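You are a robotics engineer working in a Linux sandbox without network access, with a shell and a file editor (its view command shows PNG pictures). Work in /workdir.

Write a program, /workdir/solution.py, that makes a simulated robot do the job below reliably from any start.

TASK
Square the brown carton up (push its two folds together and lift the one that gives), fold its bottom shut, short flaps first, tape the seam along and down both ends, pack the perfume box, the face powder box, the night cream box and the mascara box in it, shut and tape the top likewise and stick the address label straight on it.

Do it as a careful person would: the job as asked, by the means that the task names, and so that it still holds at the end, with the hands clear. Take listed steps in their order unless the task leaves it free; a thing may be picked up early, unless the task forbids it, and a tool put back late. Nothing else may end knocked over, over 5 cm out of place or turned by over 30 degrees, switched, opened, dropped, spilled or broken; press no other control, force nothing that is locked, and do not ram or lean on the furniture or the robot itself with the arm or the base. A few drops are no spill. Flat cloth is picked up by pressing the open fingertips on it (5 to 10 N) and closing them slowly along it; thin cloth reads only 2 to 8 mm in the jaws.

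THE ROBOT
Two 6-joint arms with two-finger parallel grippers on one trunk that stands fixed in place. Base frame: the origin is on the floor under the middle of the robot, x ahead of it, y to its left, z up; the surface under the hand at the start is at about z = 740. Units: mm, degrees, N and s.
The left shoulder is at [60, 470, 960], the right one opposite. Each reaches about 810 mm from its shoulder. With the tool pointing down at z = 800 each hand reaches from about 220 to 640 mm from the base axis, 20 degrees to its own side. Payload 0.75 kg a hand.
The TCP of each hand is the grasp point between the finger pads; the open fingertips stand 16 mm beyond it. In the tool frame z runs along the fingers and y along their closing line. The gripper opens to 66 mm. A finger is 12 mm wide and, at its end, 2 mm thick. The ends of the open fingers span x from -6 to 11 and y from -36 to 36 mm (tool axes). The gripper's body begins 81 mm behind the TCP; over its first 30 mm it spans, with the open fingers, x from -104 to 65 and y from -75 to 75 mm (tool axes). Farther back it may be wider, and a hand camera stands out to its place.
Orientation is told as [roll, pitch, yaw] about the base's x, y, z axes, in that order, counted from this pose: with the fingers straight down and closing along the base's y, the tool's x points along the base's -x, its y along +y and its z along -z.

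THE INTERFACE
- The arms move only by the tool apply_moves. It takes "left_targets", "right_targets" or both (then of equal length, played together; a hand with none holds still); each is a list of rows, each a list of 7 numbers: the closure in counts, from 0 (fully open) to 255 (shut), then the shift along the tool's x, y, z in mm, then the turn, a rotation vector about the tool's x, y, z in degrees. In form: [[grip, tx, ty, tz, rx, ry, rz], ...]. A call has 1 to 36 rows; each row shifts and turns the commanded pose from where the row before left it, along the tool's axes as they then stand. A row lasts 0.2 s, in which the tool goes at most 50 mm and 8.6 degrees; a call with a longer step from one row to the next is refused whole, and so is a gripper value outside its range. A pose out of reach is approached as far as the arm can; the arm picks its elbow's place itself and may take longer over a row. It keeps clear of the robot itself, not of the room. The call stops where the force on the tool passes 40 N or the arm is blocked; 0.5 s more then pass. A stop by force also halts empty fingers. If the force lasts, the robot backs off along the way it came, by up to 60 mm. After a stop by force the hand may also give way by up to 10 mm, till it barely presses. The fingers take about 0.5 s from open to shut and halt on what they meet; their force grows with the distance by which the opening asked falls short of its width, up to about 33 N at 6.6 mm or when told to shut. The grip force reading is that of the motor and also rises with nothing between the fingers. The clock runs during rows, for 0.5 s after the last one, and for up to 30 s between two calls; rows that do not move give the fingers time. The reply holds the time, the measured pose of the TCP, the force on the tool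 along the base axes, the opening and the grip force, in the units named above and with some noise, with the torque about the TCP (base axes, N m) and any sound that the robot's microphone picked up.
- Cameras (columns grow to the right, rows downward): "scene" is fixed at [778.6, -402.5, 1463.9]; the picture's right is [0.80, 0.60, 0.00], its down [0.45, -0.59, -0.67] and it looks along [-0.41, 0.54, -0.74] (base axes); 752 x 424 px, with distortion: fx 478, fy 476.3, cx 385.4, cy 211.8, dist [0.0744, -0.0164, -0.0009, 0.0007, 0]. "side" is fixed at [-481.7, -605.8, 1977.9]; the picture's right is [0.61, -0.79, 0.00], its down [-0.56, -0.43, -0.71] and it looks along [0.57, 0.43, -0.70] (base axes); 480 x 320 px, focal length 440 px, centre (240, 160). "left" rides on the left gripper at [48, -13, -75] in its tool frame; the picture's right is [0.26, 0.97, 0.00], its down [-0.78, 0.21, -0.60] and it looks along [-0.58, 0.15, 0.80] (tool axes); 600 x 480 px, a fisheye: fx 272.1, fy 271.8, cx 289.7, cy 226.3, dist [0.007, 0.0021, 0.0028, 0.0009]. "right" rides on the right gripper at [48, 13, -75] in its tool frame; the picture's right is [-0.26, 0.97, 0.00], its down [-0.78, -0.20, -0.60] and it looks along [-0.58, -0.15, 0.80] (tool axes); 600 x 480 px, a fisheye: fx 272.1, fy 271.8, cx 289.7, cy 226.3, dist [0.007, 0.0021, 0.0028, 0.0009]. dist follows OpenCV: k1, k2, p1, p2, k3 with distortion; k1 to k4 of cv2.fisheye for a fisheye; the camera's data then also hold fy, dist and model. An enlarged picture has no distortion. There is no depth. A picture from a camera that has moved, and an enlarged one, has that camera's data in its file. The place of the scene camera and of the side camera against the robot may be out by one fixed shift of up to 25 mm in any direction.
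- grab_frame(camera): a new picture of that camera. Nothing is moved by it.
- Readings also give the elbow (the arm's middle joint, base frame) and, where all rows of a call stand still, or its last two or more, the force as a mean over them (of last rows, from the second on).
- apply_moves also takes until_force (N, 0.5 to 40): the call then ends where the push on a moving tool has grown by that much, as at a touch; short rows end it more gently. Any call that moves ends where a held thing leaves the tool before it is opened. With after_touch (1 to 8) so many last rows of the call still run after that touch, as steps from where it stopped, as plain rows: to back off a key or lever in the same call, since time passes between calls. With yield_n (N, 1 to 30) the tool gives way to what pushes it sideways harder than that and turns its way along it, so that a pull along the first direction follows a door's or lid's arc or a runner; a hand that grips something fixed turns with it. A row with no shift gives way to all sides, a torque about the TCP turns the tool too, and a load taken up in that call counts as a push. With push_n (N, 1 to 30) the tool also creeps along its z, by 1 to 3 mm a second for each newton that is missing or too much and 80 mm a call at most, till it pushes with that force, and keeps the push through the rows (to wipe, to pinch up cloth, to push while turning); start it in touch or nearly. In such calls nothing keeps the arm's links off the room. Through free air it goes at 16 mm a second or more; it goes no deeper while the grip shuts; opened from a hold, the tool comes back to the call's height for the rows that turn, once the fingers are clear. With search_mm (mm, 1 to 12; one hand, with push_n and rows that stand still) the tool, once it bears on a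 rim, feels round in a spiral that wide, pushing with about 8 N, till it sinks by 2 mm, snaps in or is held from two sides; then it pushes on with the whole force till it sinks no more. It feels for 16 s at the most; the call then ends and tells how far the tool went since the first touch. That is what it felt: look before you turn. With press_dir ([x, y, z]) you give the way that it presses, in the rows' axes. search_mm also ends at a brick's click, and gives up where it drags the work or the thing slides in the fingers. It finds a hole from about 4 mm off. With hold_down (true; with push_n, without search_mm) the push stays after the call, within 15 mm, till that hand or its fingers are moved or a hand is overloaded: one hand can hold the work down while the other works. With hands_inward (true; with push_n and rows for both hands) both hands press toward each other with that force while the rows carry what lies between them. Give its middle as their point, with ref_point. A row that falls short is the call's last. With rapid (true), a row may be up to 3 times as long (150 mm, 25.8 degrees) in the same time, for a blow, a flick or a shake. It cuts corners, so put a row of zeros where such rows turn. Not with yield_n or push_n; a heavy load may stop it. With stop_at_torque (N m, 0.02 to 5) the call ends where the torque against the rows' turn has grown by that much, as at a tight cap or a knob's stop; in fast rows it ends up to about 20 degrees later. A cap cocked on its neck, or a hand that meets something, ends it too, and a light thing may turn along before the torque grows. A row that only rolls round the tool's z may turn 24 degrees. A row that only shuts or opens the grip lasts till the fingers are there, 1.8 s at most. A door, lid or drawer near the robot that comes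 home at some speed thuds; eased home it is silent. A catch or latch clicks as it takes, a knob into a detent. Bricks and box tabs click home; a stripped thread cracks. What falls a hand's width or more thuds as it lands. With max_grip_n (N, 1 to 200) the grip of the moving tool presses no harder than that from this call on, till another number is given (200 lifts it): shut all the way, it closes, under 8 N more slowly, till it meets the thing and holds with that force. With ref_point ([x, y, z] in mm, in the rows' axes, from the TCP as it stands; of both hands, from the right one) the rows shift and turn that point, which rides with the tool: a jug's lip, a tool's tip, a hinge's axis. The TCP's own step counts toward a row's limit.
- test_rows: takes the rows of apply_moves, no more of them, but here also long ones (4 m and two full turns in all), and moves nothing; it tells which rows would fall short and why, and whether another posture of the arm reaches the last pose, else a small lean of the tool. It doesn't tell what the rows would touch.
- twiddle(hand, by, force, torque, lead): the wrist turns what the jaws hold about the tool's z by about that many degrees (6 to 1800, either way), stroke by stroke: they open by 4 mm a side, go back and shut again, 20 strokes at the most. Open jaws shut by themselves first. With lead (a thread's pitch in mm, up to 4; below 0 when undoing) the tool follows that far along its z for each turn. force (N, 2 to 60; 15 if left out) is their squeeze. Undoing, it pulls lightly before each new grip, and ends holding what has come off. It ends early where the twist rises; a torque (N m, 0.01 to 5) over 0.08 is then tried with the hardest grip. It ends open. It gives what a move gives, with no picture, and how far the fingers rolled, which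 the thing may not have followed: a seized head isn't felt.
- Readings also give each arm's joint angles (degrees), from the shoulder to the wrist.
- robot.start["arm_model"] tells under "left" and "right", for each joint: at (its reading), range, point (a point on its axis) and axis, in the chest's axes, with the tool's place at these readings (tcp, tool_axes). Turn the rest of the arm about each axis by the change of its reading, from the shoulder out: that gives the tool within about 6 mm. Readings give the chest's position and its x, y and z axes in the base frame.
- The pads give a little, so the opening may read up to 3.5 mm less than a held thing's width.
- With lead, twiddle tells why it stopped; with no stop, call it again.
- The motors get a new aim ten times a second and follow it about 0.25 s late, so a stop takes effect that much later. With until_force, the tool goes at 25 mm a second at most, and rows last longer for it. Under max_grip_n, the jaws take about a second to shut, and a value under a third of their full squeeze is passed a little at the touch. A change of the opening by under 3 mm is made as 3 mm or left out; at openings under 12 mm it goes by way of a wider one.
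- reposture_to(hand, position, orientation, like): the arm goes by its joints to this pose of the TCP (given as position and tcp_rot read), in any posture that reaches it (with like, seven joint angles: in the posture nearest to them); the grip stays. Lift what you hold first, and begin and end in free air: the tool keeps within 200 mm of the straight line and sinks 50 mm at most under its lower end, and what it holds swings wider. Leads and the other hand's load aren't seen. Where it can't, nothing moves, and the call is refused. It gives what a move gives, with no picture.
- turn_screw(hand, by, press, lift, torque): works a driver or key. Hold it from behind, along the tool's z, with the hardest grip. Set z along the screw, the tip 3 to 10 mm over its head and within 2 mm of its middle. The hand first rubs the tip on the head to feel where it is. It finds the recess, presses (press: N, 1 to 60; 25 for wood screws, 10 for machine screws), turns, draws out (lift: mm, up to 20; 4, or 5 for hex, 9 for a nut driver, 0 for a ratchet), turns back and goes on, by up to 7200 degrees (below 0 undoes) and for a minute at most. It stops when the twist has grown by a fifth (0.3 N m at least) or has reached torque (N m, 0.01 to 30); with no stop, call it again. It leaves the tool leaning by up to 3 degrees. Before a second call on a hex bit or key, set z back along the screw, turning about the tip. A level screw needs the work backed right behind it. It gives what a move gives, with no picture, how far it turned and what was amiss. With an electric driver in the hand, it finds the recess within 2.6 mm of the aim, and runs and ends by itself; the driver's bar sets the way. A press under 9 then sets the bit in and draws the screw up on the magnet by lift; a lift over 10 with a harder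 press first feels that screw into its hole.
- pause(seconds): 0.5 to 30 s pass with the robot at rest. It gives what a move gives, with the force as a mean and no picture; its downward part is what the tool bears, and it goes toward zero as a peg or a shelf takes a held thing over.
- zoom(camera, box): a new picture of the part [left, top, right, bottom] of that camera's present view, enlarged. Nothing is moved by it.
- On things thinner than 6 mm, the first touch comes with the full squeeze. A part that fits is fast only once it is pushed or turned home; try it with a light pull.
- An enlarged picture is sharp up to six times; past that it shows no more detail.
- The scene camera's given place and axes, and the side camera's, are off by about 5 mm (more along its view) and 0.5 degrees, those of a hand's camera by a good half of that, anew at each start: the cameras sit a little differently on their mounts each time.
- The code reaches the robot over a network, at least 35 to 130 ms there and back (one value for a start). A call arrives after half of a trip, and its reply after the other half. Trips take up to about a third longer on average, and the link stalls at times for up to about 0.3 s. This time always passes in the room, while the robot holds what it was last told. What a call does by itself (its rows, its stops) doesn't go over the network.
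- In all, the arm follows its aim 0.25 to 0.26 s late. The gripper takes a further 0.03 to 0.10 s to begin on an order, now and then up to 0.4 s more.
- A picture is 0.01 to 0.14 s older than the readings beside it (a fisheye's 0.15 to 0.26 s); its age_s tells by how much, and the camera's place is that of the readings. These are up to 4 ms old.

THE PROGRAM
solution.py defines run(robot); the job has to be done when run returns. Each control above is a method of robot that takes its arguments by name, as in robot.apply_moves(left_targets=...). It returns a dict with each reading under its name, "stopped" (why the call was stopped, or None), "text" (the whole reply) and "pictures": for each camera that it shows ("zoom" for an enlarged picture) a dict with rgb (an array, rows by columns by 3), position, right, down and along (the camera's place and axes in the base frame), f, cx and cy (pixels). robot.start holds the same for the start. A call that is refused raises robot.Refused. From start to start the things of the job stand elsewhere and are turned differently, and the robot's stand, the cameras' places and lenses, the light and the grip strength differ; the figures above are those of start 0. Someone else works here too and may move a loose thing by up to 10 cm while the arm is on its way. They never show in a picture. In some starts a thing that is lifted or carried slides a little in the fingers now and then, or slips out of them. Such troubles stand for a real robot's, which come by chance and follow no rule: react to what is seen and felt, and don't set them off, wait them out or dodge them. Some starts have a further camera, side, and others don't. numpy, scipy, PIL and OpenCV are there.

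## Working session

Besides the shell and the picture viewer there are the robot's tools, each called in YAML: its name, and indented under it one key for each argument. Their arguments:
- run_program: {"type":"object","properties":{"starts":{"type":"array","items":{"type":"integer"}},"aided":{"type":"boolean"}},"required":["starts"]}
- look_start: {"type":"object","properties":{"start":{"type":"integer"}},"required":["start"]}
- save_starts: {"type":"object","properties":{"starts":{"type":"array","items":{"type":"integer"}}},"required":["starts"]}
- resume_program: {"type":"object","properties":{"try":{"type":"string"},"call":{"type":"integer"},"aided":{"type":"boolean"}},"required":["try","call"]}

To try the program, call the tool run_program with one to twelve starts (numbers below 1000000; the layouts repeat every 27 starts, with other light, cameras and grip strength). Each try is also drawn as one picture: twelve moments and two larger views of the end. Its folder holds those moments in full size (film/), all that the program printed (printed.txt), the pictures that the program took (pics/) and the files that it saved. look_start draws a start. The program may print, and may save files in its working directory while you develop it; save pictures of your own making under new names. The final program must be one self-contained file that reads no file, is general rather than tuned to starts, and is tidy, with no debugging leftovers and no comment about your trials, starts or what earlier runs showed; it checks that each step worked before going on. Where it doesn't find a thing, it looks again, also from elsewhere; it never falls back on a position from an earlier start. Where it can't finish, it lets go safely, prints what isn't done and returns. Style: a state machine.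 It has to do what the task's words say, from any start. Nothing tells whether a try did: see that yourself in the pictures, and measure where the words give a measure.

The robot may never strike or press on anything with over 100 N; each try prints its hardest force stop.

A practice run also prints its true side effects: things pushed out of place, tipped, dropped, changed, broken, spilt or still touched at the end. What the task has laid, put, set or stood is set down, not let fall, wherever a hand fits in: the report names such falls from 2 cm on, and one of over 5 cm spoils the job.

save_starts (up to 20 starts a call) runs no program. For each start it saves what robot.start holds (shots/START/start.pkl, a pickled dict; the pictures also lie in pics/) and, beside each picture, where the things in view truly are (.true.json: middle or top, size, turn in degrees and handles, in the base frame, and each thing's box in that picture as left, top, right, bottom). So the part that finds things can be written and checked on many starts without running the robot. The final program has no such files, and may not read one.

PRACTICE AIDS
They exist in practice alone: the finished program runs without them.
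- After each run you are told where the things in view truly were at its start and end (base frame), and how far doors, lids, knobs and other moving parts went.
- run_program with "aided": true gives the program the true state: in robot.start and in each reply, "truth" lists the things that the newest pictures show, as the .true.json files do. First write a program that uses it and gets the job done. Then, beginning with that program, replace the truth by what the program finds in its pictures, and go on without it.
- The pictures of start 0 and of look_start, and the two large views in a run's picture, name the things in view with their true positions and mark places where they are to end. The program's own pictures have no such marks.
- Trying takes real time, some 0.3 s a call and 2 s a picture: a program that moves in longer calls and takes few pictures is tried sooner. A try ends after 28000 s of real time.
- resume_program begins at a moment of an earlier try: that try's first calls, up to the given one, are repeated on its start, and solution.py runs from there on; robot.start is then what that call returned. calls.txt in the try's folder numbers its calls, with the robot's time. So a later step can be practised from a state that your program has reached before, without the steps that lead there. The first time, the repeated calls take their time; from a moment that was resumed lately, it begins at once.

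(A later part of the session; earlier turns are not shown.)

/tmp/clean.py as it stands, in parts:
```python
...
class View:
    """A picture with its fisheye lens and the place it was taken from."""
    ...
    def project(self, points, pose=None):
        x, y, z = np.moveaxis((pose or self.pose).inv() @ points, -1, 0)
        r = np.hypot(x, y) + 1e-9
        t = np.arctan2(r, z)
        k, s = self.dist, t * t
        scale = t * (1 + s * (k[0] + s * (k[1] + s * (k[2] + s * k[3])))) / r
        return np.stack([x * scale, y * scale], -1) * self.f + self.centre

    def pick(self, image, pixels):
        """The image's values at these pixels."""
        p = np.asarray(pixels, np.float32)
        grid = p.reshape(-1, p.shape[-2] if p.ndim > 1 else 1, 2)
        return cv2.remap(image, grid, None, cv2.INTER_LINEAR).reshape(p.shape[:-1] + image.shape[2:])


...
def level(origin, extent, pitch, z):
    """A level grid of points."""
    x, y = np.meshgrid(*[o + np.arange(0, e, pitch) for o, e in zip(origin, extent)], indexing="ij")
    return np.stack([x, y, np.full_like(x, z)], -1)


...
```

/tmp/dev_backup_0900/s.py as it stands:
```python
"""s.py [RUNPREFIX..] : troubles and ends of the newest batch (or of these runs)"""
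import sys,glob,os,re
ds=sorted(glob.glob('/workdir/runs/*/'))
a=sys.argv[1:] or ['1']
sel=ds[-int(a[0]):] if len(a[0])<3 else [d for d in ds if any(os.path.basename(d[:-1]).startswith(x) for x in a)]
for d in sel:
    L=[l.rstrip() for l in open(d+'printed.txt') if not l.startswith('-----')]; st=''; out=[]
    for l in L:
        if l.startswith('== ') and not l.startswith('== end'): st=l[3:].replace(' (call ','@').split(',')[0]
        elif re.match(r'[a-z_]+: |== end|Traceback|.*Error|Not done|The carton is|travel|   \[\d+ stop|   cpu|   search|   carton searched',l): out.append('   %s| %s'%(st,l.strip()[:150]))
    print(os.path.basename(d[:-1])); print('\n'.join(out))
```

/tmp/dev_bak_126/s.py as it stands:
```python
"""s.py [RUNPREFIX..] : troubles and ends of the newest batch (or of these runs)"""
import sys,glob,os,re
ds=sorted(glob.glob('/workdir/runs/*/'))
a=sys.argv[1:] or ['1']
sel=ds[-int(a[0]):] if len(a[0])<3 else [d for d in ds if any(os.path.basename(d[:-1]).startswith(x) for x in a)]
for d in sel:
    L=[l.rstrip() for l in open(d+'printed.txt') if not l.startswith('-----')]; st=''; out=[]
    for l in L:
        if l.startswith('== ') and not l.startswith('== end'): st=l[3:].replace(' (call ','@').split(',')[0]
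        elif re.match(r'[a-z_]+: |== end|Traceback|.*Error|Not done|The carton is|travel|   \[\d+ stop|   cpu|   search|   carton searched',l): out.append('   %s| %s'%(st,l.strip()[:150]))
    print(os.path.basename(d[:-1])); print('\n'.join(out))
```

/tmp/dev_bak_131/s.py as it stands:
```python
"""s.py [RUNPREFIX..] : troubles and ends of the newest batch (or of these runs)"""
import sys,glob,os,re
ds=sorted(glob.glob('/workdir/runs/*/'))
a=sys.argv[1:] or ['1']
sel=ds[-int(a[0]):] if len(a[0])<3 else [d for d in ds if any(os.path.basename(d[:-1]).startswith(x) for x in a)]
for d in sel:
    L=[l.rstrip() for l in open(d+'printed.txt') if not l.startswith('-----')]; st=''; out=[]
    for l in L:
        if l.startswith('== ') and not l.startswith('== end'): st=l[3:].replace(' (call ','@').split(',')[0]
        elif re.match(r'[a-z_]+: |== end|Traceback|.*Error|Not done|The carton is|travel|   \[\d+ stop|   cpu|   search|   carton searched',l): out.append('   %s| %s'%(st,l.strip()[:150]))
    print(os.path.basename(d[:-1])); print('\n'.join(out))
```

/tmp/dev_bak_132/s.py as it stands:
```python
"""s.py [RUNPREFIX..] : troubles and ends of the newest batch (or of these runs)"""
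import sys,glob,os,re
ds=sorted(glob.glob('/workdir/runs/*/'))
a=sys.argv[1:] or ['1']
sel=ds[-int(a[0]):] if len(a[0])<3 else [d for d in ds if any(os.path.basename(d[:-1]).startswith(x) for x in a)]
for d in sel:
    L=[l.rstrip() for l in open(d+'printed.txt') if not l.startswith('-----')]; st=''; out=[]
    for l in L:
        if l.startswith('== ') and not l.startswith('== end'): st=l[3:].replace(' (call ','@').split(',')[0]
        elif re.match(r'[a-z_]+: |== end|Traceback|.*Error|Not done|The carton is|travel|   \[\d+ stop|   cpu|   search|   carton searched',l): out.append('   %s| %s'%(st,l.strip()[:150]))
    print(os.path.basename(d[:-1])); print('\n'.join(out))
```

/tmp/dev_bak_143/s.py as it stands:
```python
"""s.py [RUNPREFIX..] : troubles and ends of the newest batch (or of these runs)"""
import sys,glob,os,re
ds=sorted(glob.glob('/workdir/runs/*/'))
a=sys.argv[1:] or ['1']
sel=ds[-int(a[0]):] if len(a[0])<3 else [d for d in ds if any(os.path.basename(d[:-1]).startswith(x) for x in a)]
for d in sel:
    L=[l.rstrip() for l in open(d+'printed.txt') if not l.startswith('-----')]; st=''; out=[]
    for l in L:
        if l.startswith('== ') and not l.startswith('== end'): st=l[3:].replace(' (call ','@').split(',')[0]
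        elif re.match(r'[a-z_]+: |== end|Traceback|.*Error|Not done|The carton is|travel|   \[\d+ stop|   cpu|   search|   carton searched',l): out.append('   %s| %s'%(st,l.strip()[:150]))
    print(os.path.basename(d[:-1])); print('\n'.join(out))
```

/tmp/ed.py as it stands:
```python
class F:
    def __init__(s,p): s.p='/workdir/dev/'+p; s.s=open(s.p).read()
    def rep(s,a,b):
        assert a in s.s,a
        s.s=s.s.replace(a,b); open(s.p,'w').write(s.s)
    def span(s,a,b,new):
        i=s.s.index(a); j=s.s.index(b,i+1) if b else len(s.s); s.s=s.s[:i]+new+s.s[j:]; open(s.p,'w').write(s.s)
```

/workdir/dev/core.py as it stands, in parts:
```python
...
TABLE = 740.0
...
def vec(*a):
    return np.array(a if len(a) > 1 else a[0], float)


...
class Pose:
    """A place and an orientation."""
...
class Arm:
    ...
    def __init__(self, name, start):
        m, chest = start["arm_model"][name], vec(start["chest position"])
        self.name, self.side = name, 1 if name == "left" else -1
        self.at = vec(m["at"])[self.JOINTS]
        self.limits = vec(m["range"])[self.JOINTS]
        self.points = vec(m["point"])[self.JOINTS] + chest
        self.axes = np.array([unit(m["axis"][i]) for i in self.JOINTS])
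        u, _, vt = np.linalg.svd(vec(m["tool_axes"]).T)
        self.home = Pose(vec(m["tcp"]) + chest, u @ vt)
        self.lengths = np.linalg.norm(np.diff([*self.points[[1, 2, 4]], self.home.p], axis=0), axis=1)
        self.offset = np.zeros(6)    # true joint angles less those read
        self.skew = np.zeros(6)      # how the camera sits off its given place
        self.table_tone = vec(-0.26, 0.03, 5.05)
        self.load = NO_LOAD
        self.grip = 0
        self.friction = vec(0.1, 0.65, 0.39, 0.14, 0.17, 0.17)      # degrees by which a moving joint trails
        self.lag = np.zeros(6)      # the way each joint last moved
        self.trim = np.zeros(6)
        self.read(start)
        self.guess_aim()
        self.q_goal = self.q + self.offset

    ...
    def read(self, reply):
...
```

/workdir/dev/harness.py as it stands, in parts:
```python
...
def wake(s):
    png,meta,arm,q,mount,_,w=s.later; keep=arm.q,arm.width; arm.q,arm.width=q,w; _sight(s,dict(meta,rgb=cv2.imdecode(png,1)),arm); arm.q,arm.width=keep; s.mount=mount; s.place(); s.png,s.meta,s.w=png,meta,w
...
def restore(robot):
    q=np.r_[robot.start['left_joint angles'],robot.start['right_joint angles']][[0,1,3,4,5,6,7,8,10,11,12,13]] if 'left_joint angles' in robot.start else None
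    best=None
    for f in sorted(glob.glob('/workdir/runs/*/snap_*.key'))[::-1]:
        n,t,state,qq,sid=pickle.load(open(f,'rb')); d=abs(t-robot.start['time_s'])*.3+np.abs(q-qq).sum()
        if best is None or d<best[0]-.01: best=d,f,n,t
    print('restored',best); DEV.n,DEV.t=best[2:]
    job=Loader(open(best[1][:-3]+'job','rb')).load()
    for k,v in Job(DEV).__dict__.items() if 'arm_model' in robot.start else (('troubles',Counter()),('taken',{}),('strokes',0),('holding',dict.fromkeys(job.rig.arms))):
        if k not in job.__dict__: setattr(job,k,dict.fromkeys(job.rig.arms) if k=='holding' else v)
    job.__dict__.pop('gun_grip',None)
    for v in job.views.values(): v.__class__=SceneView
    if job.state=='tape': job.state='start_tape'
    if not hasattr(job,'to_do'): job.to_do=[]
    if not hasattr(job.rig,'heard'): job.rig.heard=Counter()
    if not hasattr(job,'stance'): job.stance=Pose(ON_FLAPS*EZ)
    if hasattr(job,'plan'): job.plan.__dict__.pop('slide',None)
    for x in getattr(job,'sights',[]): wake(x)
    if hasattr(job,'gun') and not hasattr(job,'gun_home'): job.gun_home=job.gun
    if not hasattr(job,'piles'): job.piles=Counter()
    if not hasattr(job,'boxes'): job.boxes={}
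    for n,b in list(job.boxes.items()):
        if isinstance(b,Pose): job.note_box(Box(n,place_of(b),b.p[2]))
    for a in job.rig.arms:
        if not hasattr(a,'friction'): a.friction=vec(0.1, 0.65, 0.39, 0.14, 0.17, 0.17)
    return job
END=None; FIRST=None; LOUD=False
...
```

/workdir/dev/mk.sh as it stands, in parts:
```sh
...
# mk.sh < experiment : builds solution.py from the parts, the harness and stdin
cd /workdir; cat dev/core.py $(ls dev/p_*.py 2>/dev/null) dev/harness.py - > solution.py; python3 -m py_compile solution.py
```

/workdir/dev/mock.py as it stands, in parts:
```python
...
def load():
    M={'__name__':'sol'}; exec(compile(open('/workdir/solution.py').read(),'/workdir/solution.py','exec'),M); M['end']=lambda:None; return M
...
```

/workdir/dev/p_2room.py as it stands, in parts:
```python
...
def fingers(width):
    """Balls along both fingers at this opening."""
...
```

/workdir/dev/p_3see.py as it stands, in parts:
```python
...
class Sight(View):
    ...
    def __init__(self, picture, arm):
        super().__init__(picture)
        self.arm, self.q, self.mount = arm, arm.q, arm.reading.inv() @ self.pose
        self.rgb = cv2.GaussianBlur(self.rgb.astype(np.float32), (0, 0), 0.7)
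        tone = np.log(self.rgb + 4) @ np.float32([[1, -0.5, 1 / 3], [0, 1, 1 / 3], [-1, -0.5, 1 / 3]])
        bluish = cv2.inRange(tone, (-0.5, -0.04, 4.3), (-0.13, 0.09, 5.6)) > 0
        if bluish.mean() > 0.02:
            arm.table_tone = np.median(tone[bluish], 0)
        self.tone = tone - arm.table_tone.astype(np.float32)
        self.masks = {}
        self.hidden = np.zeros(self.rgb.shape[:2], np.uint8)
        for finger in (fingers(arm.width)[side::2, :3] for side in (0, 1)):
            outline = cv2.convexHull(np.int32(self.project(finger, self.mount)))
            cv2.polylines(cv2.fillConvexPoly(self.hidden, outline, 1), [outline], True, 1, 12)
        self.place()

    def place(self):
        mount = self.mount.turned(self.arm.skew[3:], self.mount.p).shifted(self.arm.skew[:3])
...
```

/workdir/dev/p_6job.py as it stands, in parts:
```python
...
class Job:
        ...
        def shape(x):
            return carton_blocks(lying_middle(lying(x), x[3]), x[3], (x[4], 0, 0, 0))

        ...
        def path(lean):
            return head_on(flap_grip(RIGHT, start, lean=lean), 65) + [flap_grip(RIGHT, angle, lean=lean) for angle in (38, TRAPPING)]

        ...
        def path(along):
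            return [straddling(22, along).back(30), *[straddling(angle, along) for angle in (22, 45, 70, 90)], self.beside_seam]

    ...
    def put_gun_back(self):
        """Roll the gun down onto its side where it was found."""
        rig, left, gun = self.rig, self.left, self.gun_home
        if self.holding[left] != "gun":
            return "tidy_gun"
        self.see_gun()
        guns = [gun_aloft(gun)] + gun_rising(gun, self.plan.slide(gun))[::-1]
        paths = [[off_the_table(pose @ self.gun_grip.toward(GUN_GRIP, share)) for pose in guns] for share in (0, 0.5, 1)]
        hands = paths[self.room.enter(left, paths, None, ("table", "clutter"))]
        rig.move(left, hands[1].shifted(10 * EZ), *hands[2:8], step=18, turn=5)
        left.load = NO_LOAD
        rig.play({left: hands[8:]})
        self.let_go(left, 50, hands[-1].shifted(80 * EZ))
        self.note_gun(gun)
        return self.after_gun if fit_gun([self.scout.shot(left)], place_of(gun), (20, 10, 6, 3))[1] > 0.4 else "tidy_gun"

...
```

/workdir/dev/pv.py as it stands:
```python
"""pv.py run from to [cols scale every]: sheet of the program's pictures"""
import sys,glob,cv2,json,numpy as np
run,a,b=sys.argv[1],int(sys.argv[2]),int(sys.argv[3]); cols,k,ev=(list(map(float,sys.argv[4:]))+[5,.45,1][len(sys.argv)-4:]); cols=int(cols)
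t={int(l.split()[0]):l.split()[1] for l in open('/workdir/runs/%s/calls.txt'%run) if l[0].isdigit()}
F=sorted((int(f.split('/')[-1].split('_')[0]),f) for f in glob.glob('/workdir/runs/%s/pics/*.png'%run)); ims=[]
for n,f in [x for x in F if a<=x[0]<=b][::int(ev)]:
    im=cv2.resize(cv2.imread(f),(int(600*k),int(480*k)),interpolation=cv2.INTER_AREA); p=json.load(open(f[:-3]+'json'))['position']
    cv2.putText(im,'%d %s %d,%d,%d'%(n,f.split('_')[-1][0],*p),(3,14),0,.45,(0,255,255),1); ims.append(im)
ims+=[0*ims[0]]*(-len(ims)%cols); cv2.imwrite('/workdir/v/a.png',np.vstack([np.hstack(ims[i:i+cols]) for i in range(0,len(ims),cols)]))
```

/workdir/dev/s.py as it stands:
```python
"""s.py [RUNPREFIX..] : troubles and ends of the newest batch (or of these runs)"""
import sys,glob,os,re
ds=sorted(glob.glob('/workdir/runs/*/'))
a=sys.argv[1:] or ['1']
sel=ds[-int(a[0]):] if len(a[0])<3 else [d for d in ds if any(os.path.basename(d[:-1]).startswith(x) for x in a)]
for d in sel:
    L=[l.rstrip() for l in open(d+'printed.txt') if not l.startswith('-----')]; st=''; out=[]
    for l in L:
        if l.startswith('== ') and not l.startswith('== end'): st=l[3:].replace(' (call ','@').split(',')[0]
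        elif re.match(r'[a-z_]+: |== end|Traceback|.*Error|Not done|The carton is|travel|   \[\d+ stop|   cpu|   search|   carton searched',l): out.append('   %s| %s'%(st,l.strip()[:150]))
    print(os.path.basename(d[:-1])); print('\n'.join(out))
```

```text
------------------------------------------------------------------------------------------------------------------------------------------------------------------------------------------------------------------------------------------------------------------------------------------------------------------------------------------------------------------------------------------------------------------------------------------------------------------------------------------------------------------------------------------------------------------------------------------------------------------------------------------------------------------------------------------------------------------------------------------------------------------------------------------------------------------------------------------------------------------------------------------------------------------------------------------------------------------------------------------------------------------------------------------------------------------------------------------------------------------------------------------------------------------------------------------------------------------------------------------------------------------------------------------------------------------------------------------------------------------------------------------------------------------------------------------------------------------------------------------------------------------------------------------------------------------------------------------------------------------------------------------------------------------------------------------------------------------------------------------------------------------------------------------------------------------------------------------------------------------------------------------------------------------------------------------------------------------------------------------------------------------------------------------------------------------------------------------------------------------------------------------------------------------------------------
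```

```bash
cd /workdir; grep -v "^---" runs/148_start254/printed.txt | cut -c1-170 | head -30; python3 dev/s.py 148 | cut -c1-200; grep -h "label in hand\|pinned" runs/148*/printed.txt | cut -c1-80
```

```text
== survey (call 0, 0 s)
flat [410.   18.7  21.3] 0.0
survey: the pictures of the flat carton do not agree
  T  [0. 0. 0.] hd 0.0 up 1.00 
== back_off (call 89, 146 s)
== survey (call 90, 147 s)
flat [415.2  22.5  22.2] 0.0
survey: the pictures of the flat carton do not agree
  T  [0. 0. 0.] hd 0.0 up 1.00 
== back_off (call 178, 293 s)
== survey (call 179, 294 s)
flat [409.8  18.7  21.5] 0.0
survey: the pictures of the flat carton do not agree
  T  [0. 0. 0.] hd 0.0 up 1.00 
== back_off (call 266, 434 s)
== survey (call 267, 436 s)
flat [410.3  18.2  21.4] 0.0
survey: the pictures of the flat carton do not agree
  T  [0. 0. 0.] hd 0.0 up 1.00 
== back_off (call 355, 576 s)
== survey (call 356, 578 s)
flat [410.4  19.1  21.5] 0.0
survey: the pictures of the flat carton do not agree
  T  [0. 0. 0.] hd 0.0 up 1.00 
== back_off (call 442, 718 s)
== give_up (call 443, 719 s)
Traceback (most recent call last):
  File "solution.py", line 2974, in run
    if hasattr(JOB,'advance'): JOB.advance()
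  File "solution.py", line 1784, in advance
148_start230
   find_things@87| cpu 16
   finish@1153| == end at done (call 1154, 1890 s) 0 to do
148_start231
   search_box@135| search mascara box [ 647. -154.  160.] 0.95 [ 647. -154.  160.] 0.92 [ 645. -149.  166.] 0.60 [ 646. -146.  160.] 0.55
   search_box@155| search mascara box [ 610. -153.  164.] 0.86 [ 610. -154.  162.] 0.87 [ 612. -148.  167.] 0.67 [ 613. -147.  182.] 0.43
   finish@1245| == end at done (call 1246, 2056 s) 0 to do
148_start232
   clear@188| [199 stop: stopped in row 4 (left hand): the held thing left the tool; the comman]
   clear@188| clear: stopped in row 4 (left hand): the held thing left the tool; the commanded pose is now the measured one
   search_box@205| search face powder box [0. 0. 0.] 0.00 [0. 0. 0.] 0.00 [376. -50.  91.] 0.94 [376. -64.   3.] 0.31
   finish@1244| == end at done (call 1245, 1988 s) 0 to do
148_start233
   finish@1197| == end at done (call 1198, 2040 s) 0 to do
148_start234
   start_tape@453| start_tape: the tape has not caught
   start_tape@528| start_tape: the tape has not caught
   put_gun_back@699| [702 stop: stopped in row 4 (left hand): the force on the tool passed its limit a]
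   put_gun_back@699| travel left stopped in row 4 (left hand): the force on the tool passed its limit at 40 N (the readings are from after the stop); the commanded pose is
   check_tape@713| check_tape: the tape does not run all the way
   aim_gun@810| aim_gun: the left arm has no posture for its way
   aim_gun@840| aim_gun: the left arm has no posture for its way
   aim_gun@870| aim_gun: the left arm has no posture for its way
   aim_gun@898| aim_gun: the left arm has no posture for its way
   aim_gun@898| == end at back_off (call 900, 1499 s) 7 to do
148_start235
   search_box@161| search mascara box [ 526. -283.   50.] 0.36 [ 526. -284.   52.] 0.40 [0. 0. 0.] 0.00 [0. 0. 0.] 0.00
   search_box@161| search mascara box [ 526. -285.   52.] 0.86 [ 526. -285.   52.] 0.88 [ 521. -288.   16.] 0.30 [ 531. -286.   52.] 0.57
   clear@276| [288 stop: stopped in row 6 (left hand): the held thing left the tool; the comman]
   clear@276| clear: stopped in row 6 (left hand): the held thing left the tool; the commanded pose is now the measured one
   search_box@294| search mascara box [0. 0. 0.] 0.00 [0. 0. 0.] 0.00 [494.  90. 106.] 0.70 [493.  91. 108.] 0.76
   finish@1336| == end at done (call 1337, 2255 s) 0 to do
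148_start253
   clear@105| clear: the perfume box is not in the left hand
   search_box@116| search perfume box [348. 297.  66.] 0.91 [346. 297.  69.] 0.54 [352. 297.  69.] 0.25 [353. 295.  67.] 0.38
   finish@1182| == end at done (call 1183, 1999 s) 0 to do
148_start254
   survey@0| survey: the pictures of the flat carton do not agree
   survey@90| survey: the pictures of the flat carton do not agree
   survey@179| survey: the pictures of the flat carton do not agree
   survey@267| survey: the pictures of the flat carton do not agree
   survey@356| survey: the pictures of the flat carton do not agree
   give_up@443| Traceback (most recent call last):
   give_up@443| AttributeError: 'Job' object has no attribute 'gun_home'. Did you mean: 'gun_hand'?
   label in hand [ 0.4  2.1 -0.2  0.  -1.1  0.2] 0.89
   label in hand [ 0.1  0.4 -0.1 -0.  -0.8  0.2] 0.89
   pinned [0. 0. 0.] 0.52
   label in hand [ 2.8  1.5 -0.9  0.2 -1.   0.3] 0.89
   label in hand [ 0.1  0.3 -0.9  0.3 -1.  -0. ] 0.89
   pinned [-2.   1.4  0. ] 0.68
   label in hand [-0.8  1.6 -0.4  0.2 -1.  -0.6] 0.89
   label in hand [ 0.3  0.7 -0.4  0.2 -1.1  1.1] 0.89
   label in hand [-0.2 -0.2 -0.4  0.1 -1.1 -0.2] 0.89
   pinned [ 0.6 -3.6  0. ] 0.73
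   label in hand [ 0.2  0.2 -0.4  0.1 -0.9 -0.7] 0.9
   label in hand [ 0.1 -0.4 -0.5  0.1 -0.9 -0. ] 0.9
   pinned [0. 0. 0.] 0.45
   label in hand [-2.3  0.2  1.  -0.1 -0.2 -0.6] 0.9
   label in hand [ 0.  -0.2  1.1 -0.1 -0.2 -0.5] 0.9
   pinned [0. 0. 0.] 0.54
   label in hand [-2.6 -1.6 -0.2  0.1 -0.8 -0.1] 0.89
   label in hand [ 0.2  0.  -0.2  0.2 -0.6 -0.1] 0.89
   pinned [0. 0. 0.] 0.55
```

```bash
cd /workdir; sed -n '/== shut_lid/,$p' runs/148_start234/printed.txt | grep -v "^---" | cut -c1-170 | head -90
```

```text
== shut_lid (call 405, 767 s)
   enter right 0 [ 47.  37.  62.  35.  44. -51.] [ 41.  46.  63.  64.  59. -95.] 137
  R held moved [  7. -10.   0.] [ 0. -0. -6.] bb=90 fb=90 lb=90 lw=89 rb=90 l [ 1. -0. -0.] F[-0. -1. -3.] w0.0 r [0. 2. 2.] F[ 0.  0. 19.] w65.8
   carton [388.5 101.9  16.9  89.2  90.   90.   90.1  90. ] 0.85 [0.4 0.4 0.4 0.4 3.  3.  3.  3. ]
  true-seen [ 7.3 -3.3  0.1] [ 0.3 -0.2 -0.9] bb=90 bw=91 fb=90 ft=2 lb=90 lt=0 lw=89 rb=90 rw=89
== take_gun (call 428, 816 s)
   enter left 0 [ -6.  28.  87.  -0.  65. -13.] [-12.   9. 109.  81. 107. 101.] 36
   gun [0.7 0.5 0.1] 0.98
== aim_gun (call 444, 842 s)
   enter left 0 [ 53. -11. 123. 117.  30.  67.] [ 14.  35.  74.  94.  62. 100.] 61
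   aimed [ 0.1 -0.1  3.  -0.1 -6.7 -0. ] 2
== start_tape (call 453, 856 s)
  G (-116 5 80 4 0) seen (-113 1 2 80) true (-107 1 3 79) F 2.5 1.1 w 20.3 slip (0 4 -8 1) 93
  G (-116 5 80 7 0) seen (-112 -3 6 80) true (-110 -3 8 78) F 4.5 -0.5 w 20.8 slip (0 5 -8 4) 90
  G (-116 5 80 7 0) seen (-114 -1 6 79) true (-108 -2 6 79) F 4.5 -0.3 w 21.6 slip (0 5 -9 7) 87
  G (-116 11 80 7 2) seen (-115 -2 14 79) true (-110 -2 13 78) F 4.2 1.0 w 21.8 slip (0 5 -9 8) 89
  G (-116 24 80 7 2) seen (-116 -1 27 79) true (-109 -1 27 79) F 4.2 0.7 w 21.8 slip (0 6 -9 8) 87
  G (-116 39 80 7 3) seen (-116 2 45 78) true (-109 2 44 78) F 4.0 0.8 w 22.1 slip (0 6 -9 9) 89
  G (-116 52 80 2 3) seen (-108 -8 59 82) true (-99 -5 57 83) F 1.3 0.2 w 19.8 slip (0 7 -11 2) 83
  G (-114 70 80 0 3) seen (-102 -21 76 83) true (-97 -24 71 83) F -0.2 0.8 w 19.5 slip (-1 7 -17 -1) 83
  G (-98 68 80 1 1) seen (-87 -8 71 82) true (-83 -13 66 81) F -0.4 -0.2 w 19.5 slip (-1 7 -20 -2) 84
  G (-94 62 80 2 -4) seen (-82 0 64 82) true (-79 -4 60 81) F 0.0 -4.7 w 19.5 slip (-1 8 -21 -2) 90 rip
  G (-82 62 80 2 -6) seen (-75 0 64 81) true (-75 -5 61 80) F 0.9 -6.2 w 19.5 slip (-1 8 -21 -3) 88 rip
start_tape: the tape has not caught
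  T  [397. 100. 856.] hd 15.9 up -1.00 bb=90 bw=91 fb=90 lb=90 lt=0 lw=89 rb=90 rw=89
== back_off (call 489, 885 s)
== put_gun_back (call 491, 887 s)
   enter left 0 [ -8.  12.  94.  66. 112. 110.] [ -8.  33. 109.  14.  19. -24.] 16
== take_gun (call 504, 910 s)
   enter left 0 [ -6.  28.  87.  -0.  65. -13.] [-12.   9. 109.  81. 107. 101.] 36
   gun [ 7.1 -7.1  3. ] 0.98
== aim_gun (call 520, 936 s)
   enter left 0 [ 53. -11. 124. 125.  32.  59.] [14. 35. 76. 99. 61. 97.] 59
   aimed [ 0.  -0.   2.9 -0.1 -3.9 -0.3] 2
== start_tape (call 528, 949 s)
  G (-116 5 80 4 0) seen (-113 0 2 80) true (-108 2 4 80) F 2.6 1.3 w 20.3 slip (0 3 -5 1) 89 snap
  G (-116 5 80 7 0) seen (-112 -2 4 80) true (-108 -1 5 79) F 4.5 0.7 w 20.8 slip (0 4 -5 4) 84
  G (-116 5 80 7 0) seen (-114 -1 3 79) true (-109 -2 4 79) F 4.8 0.8 w 21.6 slip (0 4 -6 7) 87
  G (-116 11 80 7 2) seen (-115 -2 13 79) true (-109 -4 13 78) F 4.3 1.4 w 21.8 slip (0 5 -7 8) 87
  G (-116 24 80 7 2) seen (-116 0 27 78) true (-108 -3 27 78) F 4.1 0.8 w 22.1 slip (-1 5 -7 9) 89
  G (-116 39 80 7 3) seen (-117 0 42 78) true (-110 -1 42 78) F 4.1 1.7 w 22.1 slip (-1 5 -7 9) 88
  G (-116 52 80 2 3) seen (-106 -9 58 83) true (-100 -7 57 82) F 1.1 0.5 w 19.8 slip (-1 6 -9 2) 82
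  G (-114 70 80 0 3) seen (-103 -22 75 83) true (-98 -23 71 82) F -0.3 1.3 w 19.5 slip (-1 6 -15 -1) 82
  G (-98 68 80 1 1) seen (-90 2 68 82) true (-87 -1 65 81) F -0.0 1.0 w 19.5 slip (-1 7 -15 -2) 90
  G (-94 62 80 2 -4) seen (-84 -1 63 82) true (-82 -4 60 81) F 0.3 -4.3 w 19.5 slip (-1 6 -15 -2) 89 rip
  G (-82 62 80 2 -6) seen (-77 1 63 81) true (-76 -3 60 79) F 1.3 -6.1 w 19.5 slip (-1 7 -15 -2) 89
start_tape: the tape has not caught
  T  [397. 100. 856.] hd 15.8 up -1.00 bb=90 bw=91 fb=90 lb=90 lt=0 lw=89 rb=90 rw=89
== back_off (call 564, 978 s)
== put_gun_back (call 566, 980 s)
   enter left 0 [ -9.  11.  98.  70. 110. 108.] [ -8.  34. 104.   7.  27. -18.] 20
== take_gun (call 581, 1011 s)
   enter left 0 [ -6.  28.  87.  -0.  65. -13.] [-12.   9. 109.  81. 107. 101.] 36
   gun [  6.1 -10.7   0.5] 0.97
== aim_gun (call 597, 1037 s)
   enter left 0 [ 53. -11. 123. 117.  30.  67.] [ 14.  35.  74.  94.  62. 100.] 61
   aimed [ 0.2  0.   2.2 -0.  -7.2 -0. ] 2
== start_tape (call 608, 1054 s)
  G (-116 5 80 4 0) seen (-118 -17 4 79) true (-110 -21 0 79) F 2.7 0.8 w 19.8 slip (0 5 -14 2) 79 snap
  G (-116 5 80 7 0) seen (-115 -5 4 78) true (-109 -7 -1 78) F 3.7 0.6 w 21.3 slip (0 6 -17 7) 83
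  G (-116 5 80 7 0) seen (-116 -1 4 78) true (-109 -3 -1 78) F 4.0 0.3 w 21.8 slip (0 6 -17 9) 86
  G (-116 11 80 7 2) seen (-116 0 12 78) true (-109 -3 6 78) F 3.9 1.8 w 21.8 slip (0 6 -17 9) 86
  G (-116 24 80 7 2) seen (-116 1 26 78) true (-108 -4 21 78) F 3.8 1.1 w 22.1 slip (0 6 -17 9) 83
  G (-116 39 80 7 3) seen (-117 -1 42 78) true (-108 -2 36 78) F 3.8 1.8 w 22.1 slip (0 6 -17 9) 83 rip
  G (-116 52 80 2 3) seen (-115 -6 61 80) true (-102 -8 54 81) F 1.3 -0.5 w 19.8 slip (-1 7 -18 4) 89
  G (-114 70 80 0 3) seen (-108 -18 74 82) true (-99 -25 64 83) F 0.3 1.5 w 19.5 slip (-1 9 -23 1) 73
  G (-98 68 80 1 1) seen (-90 -9 70 82) true (-83 -17 61 82) F 0.5 0.3 w 19.5 slip (-1 9 -26 0) 79
  G (-94 62 80 2 -4) seen (-90 -18 70 81) true (-84 -16 61 80) F 1.1 -7.0 w 19.5 slip (-1 13 -31 0) 82
  G (-82 62 80 2 -6) seen (-80 1 69 81) true (-71 1 60 81) F 1.4 -7.1 w 19.5 slip (-1 13 -31 0) 83 rip
== run_tape (call 643, 1085 s)
  G (-60 62 78 2 -6) seen (-57 0 69 79) true (-51 2 60 78) F 1.4 -6.6 w 19.2 slip (-1 14 -31 0) 86 rip
  G (-35 62 74 2 -6) seen (-34 3 68 75) true (-37 3 61 72) F 1.7 -6.0 w 19.5 slip (-1 13 -30 0) 54 rip
  G (-10 62 67 2 -6) seen (-10 1 66 67) true (-14 6 60 64) F 1.6 -5.3 w 19.5 slip (-1 13 -30 0) 50 rip
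  G (15 62 58 2 -6) seen (16 4 65 58) true (12 5 60 56) F 1.2 -5.1 w 19.5 slip (-1 12 -29 0) 54 rip, rip
  G (40 62 49 2 -6) seen (39 3 63 49) true (35 4 60 47) F 0.7 -5.3 w 19.5 slip (-1 11 -28 1) 54 rip
  G (60 62 41 2 -6) seen (59 4 62 41) true (53 6 61 39) F 0.8 -5.3 w 19.5 slip (-1 11 -27 1) 62 rip
  G (78 62 32 2 -6) seen (73 11 59 31) true (68 9 60 29) F 1.5 -4.6 w 20.0 slip (-1 9 -24 2) 73 rip
  G (95 62 24 2 -6) seen (97 6 57 24) true (90 1 60 21) F -0.3 -4.6 w 20.5 slip (-1 8 -21 4) 75 rip
  G (99 62 22 2 0) seen (106 3 64 23) true (103 -4 58 23) F 0.5 -1.7 w 19.2 slip (-1 9 -20 2) 89
  G (120 62 20 1 0) seen (132 28 36 26) true (129 19 32 25) F -1.0 1.6 w 19.2 slip (-1 8 -11 -3) 81
  G (120 39 20 0 -2) seen (128 5 23 23) true (122 -4 24 21) F -2.3 0.3 w 19.2 slip (0 8 -10 -4) 87
  G (116 37 20 -7 -2) seen (126 -12 10 27) true (122 -21 5 27) F -6.4 0.0 w 21.8 slip (0 9 -13 -9) 88
  G (116 31 20 -7 -2) seen (126 -8 -4 30) true (122 -15 -9 30) F -4.3 -0.3 w 23.4 slip (0 10 -15 -13) 81
  G (116 5 20 -2 0) seen (128 4 -8 30) true (123 -4 -11 29) F 0.1 0.6 w 23.4 slip (1 9 -14 -14) 88
  G (118 8 45 -2 0) seen (135 -3 6 52) true (130 -8 2 50) F 0.3 0.9 w 22.4 slip (1 9 -14 -12) 91
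  G (124 11 62 -2 0) seen (133 -5 23 65) true (129 -9 16 63) F -0.8 0.3 w 20.8 slip (1 8 -15 -9) 86
  G (156 19 62 0 0) seen (163 2 34 65) true (158 -3 26 62) F 0.1 0.2 w 19.8 slip (1 8 -15 -6) 83
   heard Counter({'rip': 11, 'heard': 10})
== put_gun_back (call 699, 1156 s)
   enter left 0 [ -8.  11.  97.  70. 110. 111.] [ -8.  34. 105.   8.  26. -17.] 17
```

```bash
cd /workdir; python3 dev/pv.py 148_start254 1 100 6 0.45 1; sed -n 98,140p dev/p_6job.py; sed -n '/^def find_flat/,/^def gun_blocks/p' dev/p_4scout.py | head -80
```

```text
    # ---- finding out where things are

    def survey(self):
        self.room.blocks.update(things=Block(Pose((700, 0, TABLE)), (1000, 3000, 200)),
                                poster=Block(Pose((880, 0, 900)), (400, 3000, 400)), wall=wall_beyond(620))
        round_carton, beside = self.scout.survey()
        self.flat, shares = calibrate(self.rig.arms, round_carton)
        print("flat", self.flat, shares.min())  # DEV
        for arm in self.rig.arms:
            arm.q_goal = arm.q + arm.offset
            if sum(s.arm is arm and share > 0.6 for s, share in zip(round_carton, shares)) < 6:
                raise Trouble("the pictures of the flat carton do not agree")
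        self.sights = round_carton + beside
        for s in self.sights:
            s.place()
        return "find_things"

    def find_things(self):
        sights, blocks = self.sights, self.room.blocks
        edge, end = table_ends(sights)
        area = vec(edge + 8, end - 1080), vec(520, 1070)

        def sure(name, found, least):
            print(name, getattr(found[0], "place", found[0]), round(found[1], 2))  # DEV
            if found[1] < least:
                raise Trouble("the %s is not to be seen" % name)
            return found[0]

        self.gun = self.gun_home = lying(sure("tape gun", find_gun(sights, area), 0.3), GUN_Z)
        self.label = sure("label", find_label(sights, area), 0.25)
        known = {"carton": flat_carton(lying(self.flat)), "gun": gun_blocks(self.gun), "feeder": feeder_blocks(self.label)}
        for name in BOXES:
            self.boxes[name] = sure(name, Box(name).found(sights, sum(known.values(), []), area), 0.4)
            known[name] = [self.boxes[name]]
        del blocks["things"], blocks["poster"]
        blocks.update(clutter=Clutter(sights, sum(known.values(), []), edge, end), gun=Group(known["gun"]),
                      feeder=Group(known["feeder"]), wall=wall_beyond(end))
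        self.plan = Plan(self.rig, self.room, edge, self.flat, self.gun)
        blocks.update(self.boxes, carton=Group(known["carton"]))
        self.sights = []
        return "clear"

    def note_box(self, box):
def find_flat(sight):
    """The flat carton in a single picture: (x, y, yaw), the edges found and the share of them that agrees."""
    points = level(*AREA, 6.0, TABLE + 8)
    guess, _ = scan(sight.shows("card", points) - sight.shows("table", points), AREA[0], 6.0, (230, 340), ring=25)

    def shape(x):
        return flat_carton(lying(x, TABLE + x[3]) @ Pose(R=rot((x[4], x[5], 0))))

    x, share, _ = fit([sight], shape, np.r_[guess, 0, 0, 0], (20, 20, 8, 15, 4, 4), "card", (20, 12, 6, 3))
    return x[:3], Match(sight, shape(x), "card", 3), share


def turn_to_slit(sights, place):
    """Of the two ways round of the flat carton, the one whose dark slits the pictures show."""
    line = vec([(x, 30, 8) for x in (-105, -90, -75, -60, 60, 75, 90, 105)])
    across = line[:, None] + np.arange(-5, 6)[:, None] * EY

    def darkness(yaw):
        shades = [s.pick(s.tone, s.project(lying((*place[:2], yaw)) @ across))[..., 2] for s in sights]
        return np.median([np.ptp(shade, axis=1) for shade in shades])

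    return vec(*place[:2], wrap(max((place[2], place[2] + 180), key=darkness)))


def search_carton(sights, shape, guess):
    """The numbers for a shape of the carton, moved and turned to where the pictures show card and no table."""
    x = vec(guess)
    points = lying(x).inv() @ balls_of(shape(x))[::3, :3]

    def worth(place):
        there = lying(place) @ points
        return sum(np.mean(s.shows("card", there) - 4 * s.shows("table", there)) for s in sights)

    for pitch in (24.0, 8.0, 3.0):
        x[:3] = max((x[:3] + vec(step) * (pitch, pitch, pitch / 3) for step in product(range(-5, 6), repeat=3)
                     if pitch > 20 or np.abs(step).max() < 3), key=worth)
    return x


def calibrate(arms, sights):
    """Find the arms' joint offsets and camera skews from pictures of the flat carton.

    Returns the carton's place and, for each picture, the share of its outline that agrees."""
    places, matches, _ = zip(*[find_flat(s) for s in sights])
    yaws = vec(places)[:, 2]
    middle = min(yaws, key=lambda yaw: np.abs(wrap(yaws - yaw, 180)).sum())
    place = vec(*np.median(places, 0)[:2], middle)
    same_way = np.abs(wrap(yaws - middle)) < 90

    def settle(p):
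        for arm, misfit in zip(arms, p[3:].reshape(2, 12) * MISFIT):
            arm.offset, arm.skew = np.split(misfit, 2)
        for s in sights:
            s.place()
        return [corners(flat_carton(lying(place + p[:3] + (0, 0, turn)))) for turn in (180, 0)]

    def residuals(p, scale):
        ways = settle(p)
        return np.concatenate([softened(m.misses(ways[int(way)]), scale) / 2.5 for m, way in zip(matches, same_way)] + [p[3:]])

    p = np.zeros(27)
    for scale in (3.0, 1.5, 1.0):
        p = least_squares(residuals, p, args=(scale,), max_nfev=15).x
        settle(p)
        place, p[:3] = turn_to_slit(sights, place + p[:3]), 0
        shape, same_way = flat_carton(lying(place)), np.ones(len(sights), bool)
        matches = [Match(s, shape, "card", 3) for s in sights]
    return place, vec([np.sum(np.abs(m.misses(corners(shape))) < 1.5) / (len(m.a) + m.doubts + 10) for m in matches])


def table_ends(sights):
    """The x of the table's near edge and the y of its left end."""
    floor = level(*AREA, 4.0, TABLE)
    bare = solid(sights, floor, 2) == 0
    near = np.percentile(bare[:, np.abs(floor[0, :, 1]) < 400].argmax(0), 25)
    left = np.percentile(bare[int(near) + 5:int(near) + 80, ::-1].argmax(1), 15)
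    return AREA[0][0] + 4 * near, floor[0, -1, 1] - 4 * left


def wall_beyond(end):
```

View /workdir/v/a.png

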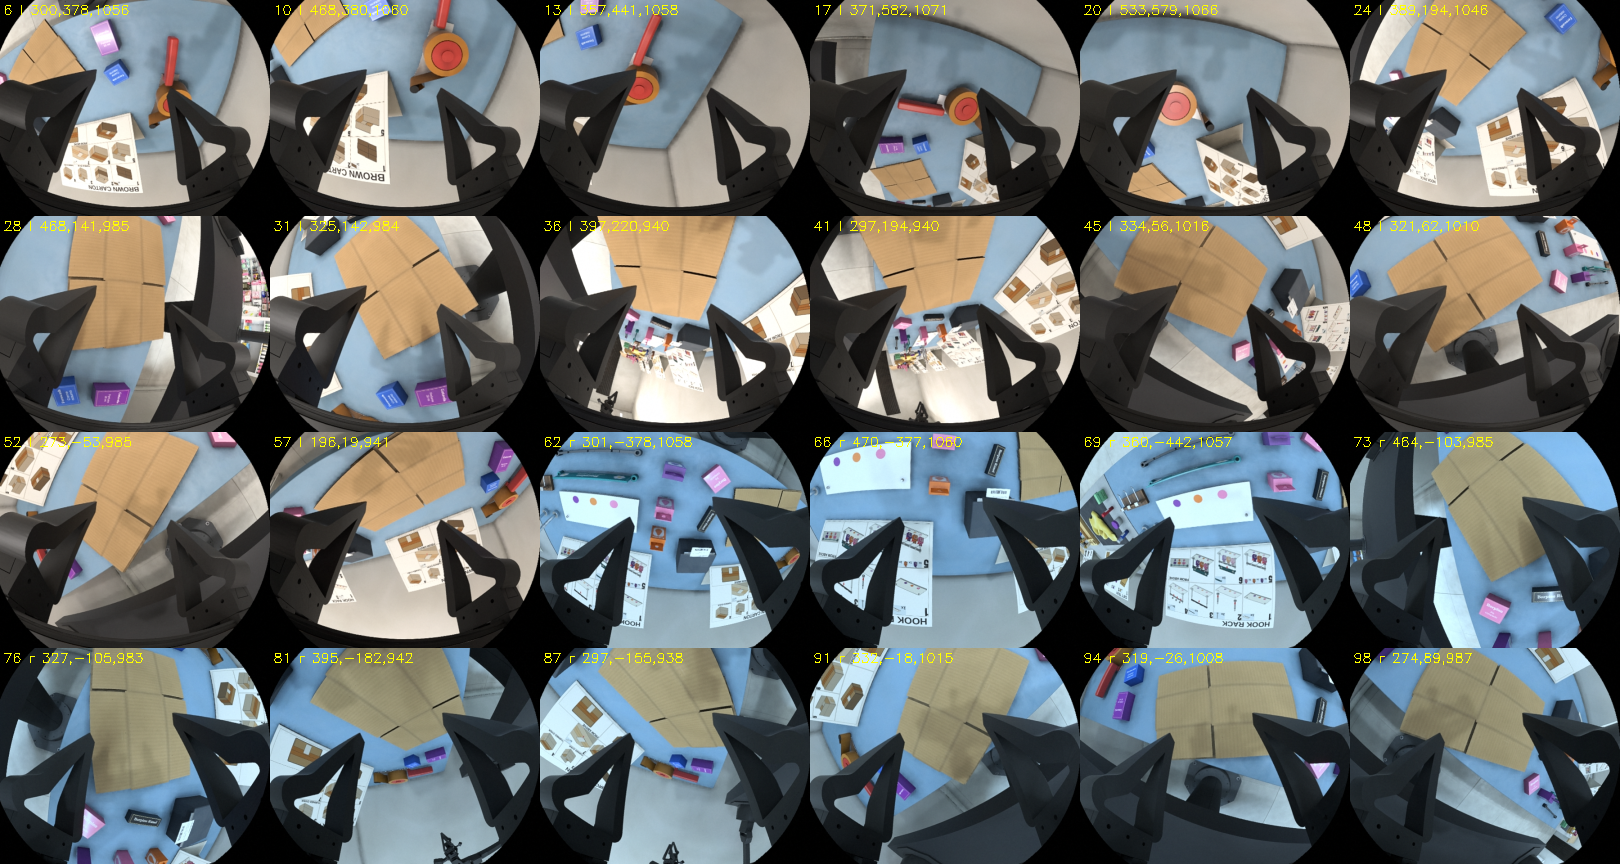

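```bash
cd /workdir; cat > /tmp/tone.py <<'E'
exec(open('/workdir/dev/ol.py').read())
import os
runs={}
for r in sorted(glob.glob('/workdir/runs/*_start*')):
    F=sorted(glob.glob(r+'/pics/*_left.png'),key=lambda f:int(os.path.basename(f).split('_')[0]))
    if int(r.split('/')[-1][:3])>=95 and F and int(os.path.basename(F[0]).split('_')[0])<10: runs[int(r.split('start')[1])]=r
u,_,vt=np.linalg.svd(vec([[0.26,0.97,0],[-0.78,0.21,-0.6],[-0.58,0.15,0.8]]).T); ML=Pose((48,-13,-75),u@vt)
u,_,vt=np.linalg.svd(vec([[-0.26,0.97,0],[-0.78,-0.2,-0.6],[-0.58,-0.15,0.8]]).T); MR=Pose((48,13,-75),u@vt)
out=[]
for k,r in runs.items():
  for cam,M,sd in (('left',ML,1),('right',MR,-1)):
    F=[f for f in sorted(glob.glob(r+'/pics/*_%s.png'%cam),key=lambda f:int(os.path.basename(f).split('_')[0])) if int(os.path.basename(f).split('_')[0])>0][:3]
    T=[];G=[]
    for f in F:
        m=json.load(open(f[:-3]+'json')); m['rgb']=cv2.imread(f)[...,::-1].copy(); v=View(m)
        tone=np.log(cv2.GaussianBlur(v.rgb.astype(np.float32),(0,0),.7)+4)@np.float32([[1,-.5,1/3],[0,1,1/3],[-1,-.5,1/3]])
        hid=np.zeros(tone.shape[:2],np.uint8)
        for fi in (fingers(66)[s::2,:3] for s in (0,1)): cv2.fillConvexPoly(hid,cv2.convexHull(np.int32(v.project(fi,M))),1)
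        px=v.project(level((300,sd*350-200),(250,400),8.,TABLE)); t=v.pick(tone,px); t=t[(v.pick(hid,px)==0)&(t[...,2]>4.2)]
        T.append(np.median(t,0)); G.append(np.median(tone[(hid>0)&(tone[...,2]<4.5)&(tone[...,2]>3)],0))
    if T: out.append((k,cam,vec(T),vec(G)))
pickle.dump((runs,out),open('/tmp/tone.pkl','wb'))
np.set_printoptions(precision=2)
out.sort(key=lambda o:o[2][0,0]); print(len(out))
for o in out[:10]+out[-10:]: print(o[0],o[1],o[2][0],o[2][1:,0],'finger',o[3][0],o[3][1:,0])
T=vec([o[2][0] for o in out]);G=vec([o[3][0] for o in out]); np.set_printoptions(precision=3)
print(T.mean(0),T.std(0),T.min(0),T.max(0)); D=T-G; print(D.mean(0),D.std(0),D.min(0),D.max(0))
E
python3 /tmp/tone.py
```

```text
118
254 right [-0.54  0.05  5.05] [-0.53 -0.54] finger [-0.27  0.04  3.7 ] [-0.28 -0.29]
228 right [-0.38  0.04  5.12] [-0.36 -0.37] finger [-0.07  0.02  3.7 ] [-0.07 -0.08]
95 right [-0.33  0.02  5.09] [-0.33 -0.33] finger [-0.02  0.    3.75] [-0.03 -0.03]
142 left [-0.32  0.04  4.92] [-0.31 -0.31] finger [-0.03  0.02  3.51] [-0.03 -0.02]
193 left [-0.32  0.04  5.  ] [-0.3  -0.31] finger [-0.01  0.02  3.61] [-0.   -0.01]
193 right [-0.32  0.03  5.13] [-0.3  -0.31] finger [-0.02  0.01  3.72] [-0.02 -0.02]
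195 left [-0.31  0.03  5.12] [-0.28 -0.3 ] finger [-0.02  0.    3.68] [-0.01 -0.02]
227 right [-0.31  0.03  5.11] [-0.3  -0.31] finger [-0.02  0.01  3.82] [-0.03 -0.03]
228 left [-0.3   0.03  5.04] [-0.28 -0.3 ] finger [0.01 0.01 3.64] [0.02 0.02]
84 right [-0.3   0.03  5.09] [-0.14 -0.28] finger [-0.01  0.01  3.74] [-0.02 -0.02]
203 left [-0.17  0.05  5.03] [-0.07 -0.15] finger [0.14 0.03 3.64] [0.15 0.15]
190 left [-0.17  0.01  4.95] [-0.15 -0.17] finger [ 0.17 -0.02  3.56] [0.18 0.16]
157 right [-0.17  0.    5.04] [-0.15 -0.16] finger [ 0.14 -0.02  3.64] [0.14 0.12]
167 right [-0.16  0.04  5.07] [ 0.   -0.17] finger [0.15 0.03 3.72] [0.14 0.13]
132 left [-0.15  0.02  5.05] [-0.14 -0.14] finger [ 0.19 -0.01  3.65] [0.19 0.19]
98 right [-0.15  0.01  5.07] [-0.15 -0.15] finger [ 0.18 -0.01  3.66] [0.18 0.17]
101 right [-0.15  0.    5.02] [-0.14 -0.15] finger [ 0.17 -0.02  3.62] [0.17 0.15]
94 left [-0.14  0.01  4.96] [ 0.09 -0.05] finger [ 0.08 -0.02  3.56] [0.07 0.07]
229 left [-0.12  0.03  4.97] [ 0.13 -0.04] finger [0.13 0.01 3.58] [0.11 0.13]
224 right [-0.09  0.01  5.14] [-0.08 -0.09] finger [ 0.24 -0.01  3.71] [0.24 0.23]
[-0.241  0.026  5.036] [0.054 0.01  0.083] [-0.544 -0.004  4.776] [-0.088  0.053  5.257]
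[-0.313  0.022  1.384] [0.021 0.004 0.047] [-0.356  0.009  1.244] [-0.219  0.031  1.519]
```

```bash
cd /workdir; python3 - <<'E'
import sys; sys.path.insert(0,'/workdir/dev')
from ed import F
f=F('p_3see.py')
f.span('''        tone = np.log(self.rgb + 4)''','''        self.place()

    def place''','''        tone = np.log(self.rgb + 4) @ np.float32([[1, -0.5, 1 / 3], [0, 1, 1 / 3], [-1, -0.5, 1 / 3]])
        self.hidden = np.zeros(self.rgb.shape[:2], np.uint8)
        for finger in (fingers(arm.width)[side::2, :3] for side in (0, 1)):
            outline = cv2.convexHull(np.int32(self.project(finger, self.mount)))
            cv2.polylines(cv2.fillConvexPoly(self.hidden, outline, 1), [outline], True, 1, 12)
        if arm.cast is None:      # the grey fingers show the camera's colour cast
            arm.cast = np.median(tone[(self.hidden > 0) & (np.abs(tone[..., 2] - 3.75) < 0.75)], 0) * (1, 1, 0)
        bluish = cv2.inRange(tone, arm.cast + (-0.5, -0.04, 4.3), arm.cast + (-0.19, 0.085, 5.6)) > 0
        if bluish.mean() > 0.02:
            arm.table_tone = np.median(tone[bluish], 0)
        self.tone, self.masks = tone - arm.table_tone.astype(np.float32), {}
''')
c=F('core.py')
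c.rep('''        self.table_tone = vec(-0.26, 0.03, 5.05)
''','''        self.cast, self.table_tone = None, vec(-0.26, 0.03, 5.05)      # as its camera shows colours
''')
h=F('harness.py')
h.rep('''    for x in getattr(job,'sights',[]): wake(x)''','''    for a in job.rig.arms:
        if not hasattr(a,'cast'): a.cast=(a.table_tone+(.313,-.022,0))*(1,1,0)
    for x in getattr(job,'sights',[]): wake(x)''')
j=F('p_6job.py')
j.rep('''        rig, left, gun = self.rig, self.left, self.gun_home
        if self.holding[left] != "gun":
            return "tidy_gun"
''','''        if self.holding[self.left] != "gun":
            return "tidy_gun"
        rig, left, gun = self.rig, self.left, self.gun_home
''')
E
cat dev/offjob.py | head -40
```

```text
"""offline job from a recorded survey: job=offjob('073_start6')"""
exec(open('/workdir/dev/ol.py').read())
def offjob(run):
    S,A=shots(run,'survey')
    class RB: start=pickle.load(open('/workdir/shots/%d/start.pkl'%(int(run.split('start')[1])%27),'rb'))
    j=Job(RB)
    for a in j.rig.arms: a.offset,a.skew=A[a.name].offset,A[a.name].skew; a.q_goal=PARK.copy()
    for s in S: s.place()
    j.flat=vec(list(map(float,[l for l in open('/workdir/runs/%s/printed.txt'%run) if l.startswith('flat')][0].split('[')[1].split(']')[0].split())))
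    j.sights=S; j.room.blocks.update(things=None,poster=None); j.find_things(); return j
def topview(j,extra=()):
    P=level((150,-500),(650,1250),2.,TABLE+10); im=np.full(P.shape[:2]+(3,),200,np.uint8); im[P[...,0]<j.plan.edge]=120
    for n,b in j.room.blocks.items():
        if n!='table': im[(b.distance(P.reshape(-1,3))<0).reshape(P.shape[:2])]={'carton':(90,150,200),'gun':(0,0,200),'feeder':(40,40,40),'clutter':(0,120,0)}.get(n,(200,0,200))
    px=lambda p:tuple(np.int32((vec(p[:2])-(150,-500))/2)[::-1].tolist())
    for b in j.plan.busy:
        if b[2]-b[3]<TABLE+45: cv2.circle(im,px(b),0,(255,0,0),-1)
    for x,(a,b) in [(j.plan.station,(100,70)),(j.plan.square,(116,170))]+list(extra): cv2.polylines(im,[np.int32([px(lying(x)@(u*a,v*b,0)) for u,v in((1,1),(1,-1),(-1,-1),(-1,1))])],True,(0,255,255),1)
    return im[::-1,::-1].copy()
```

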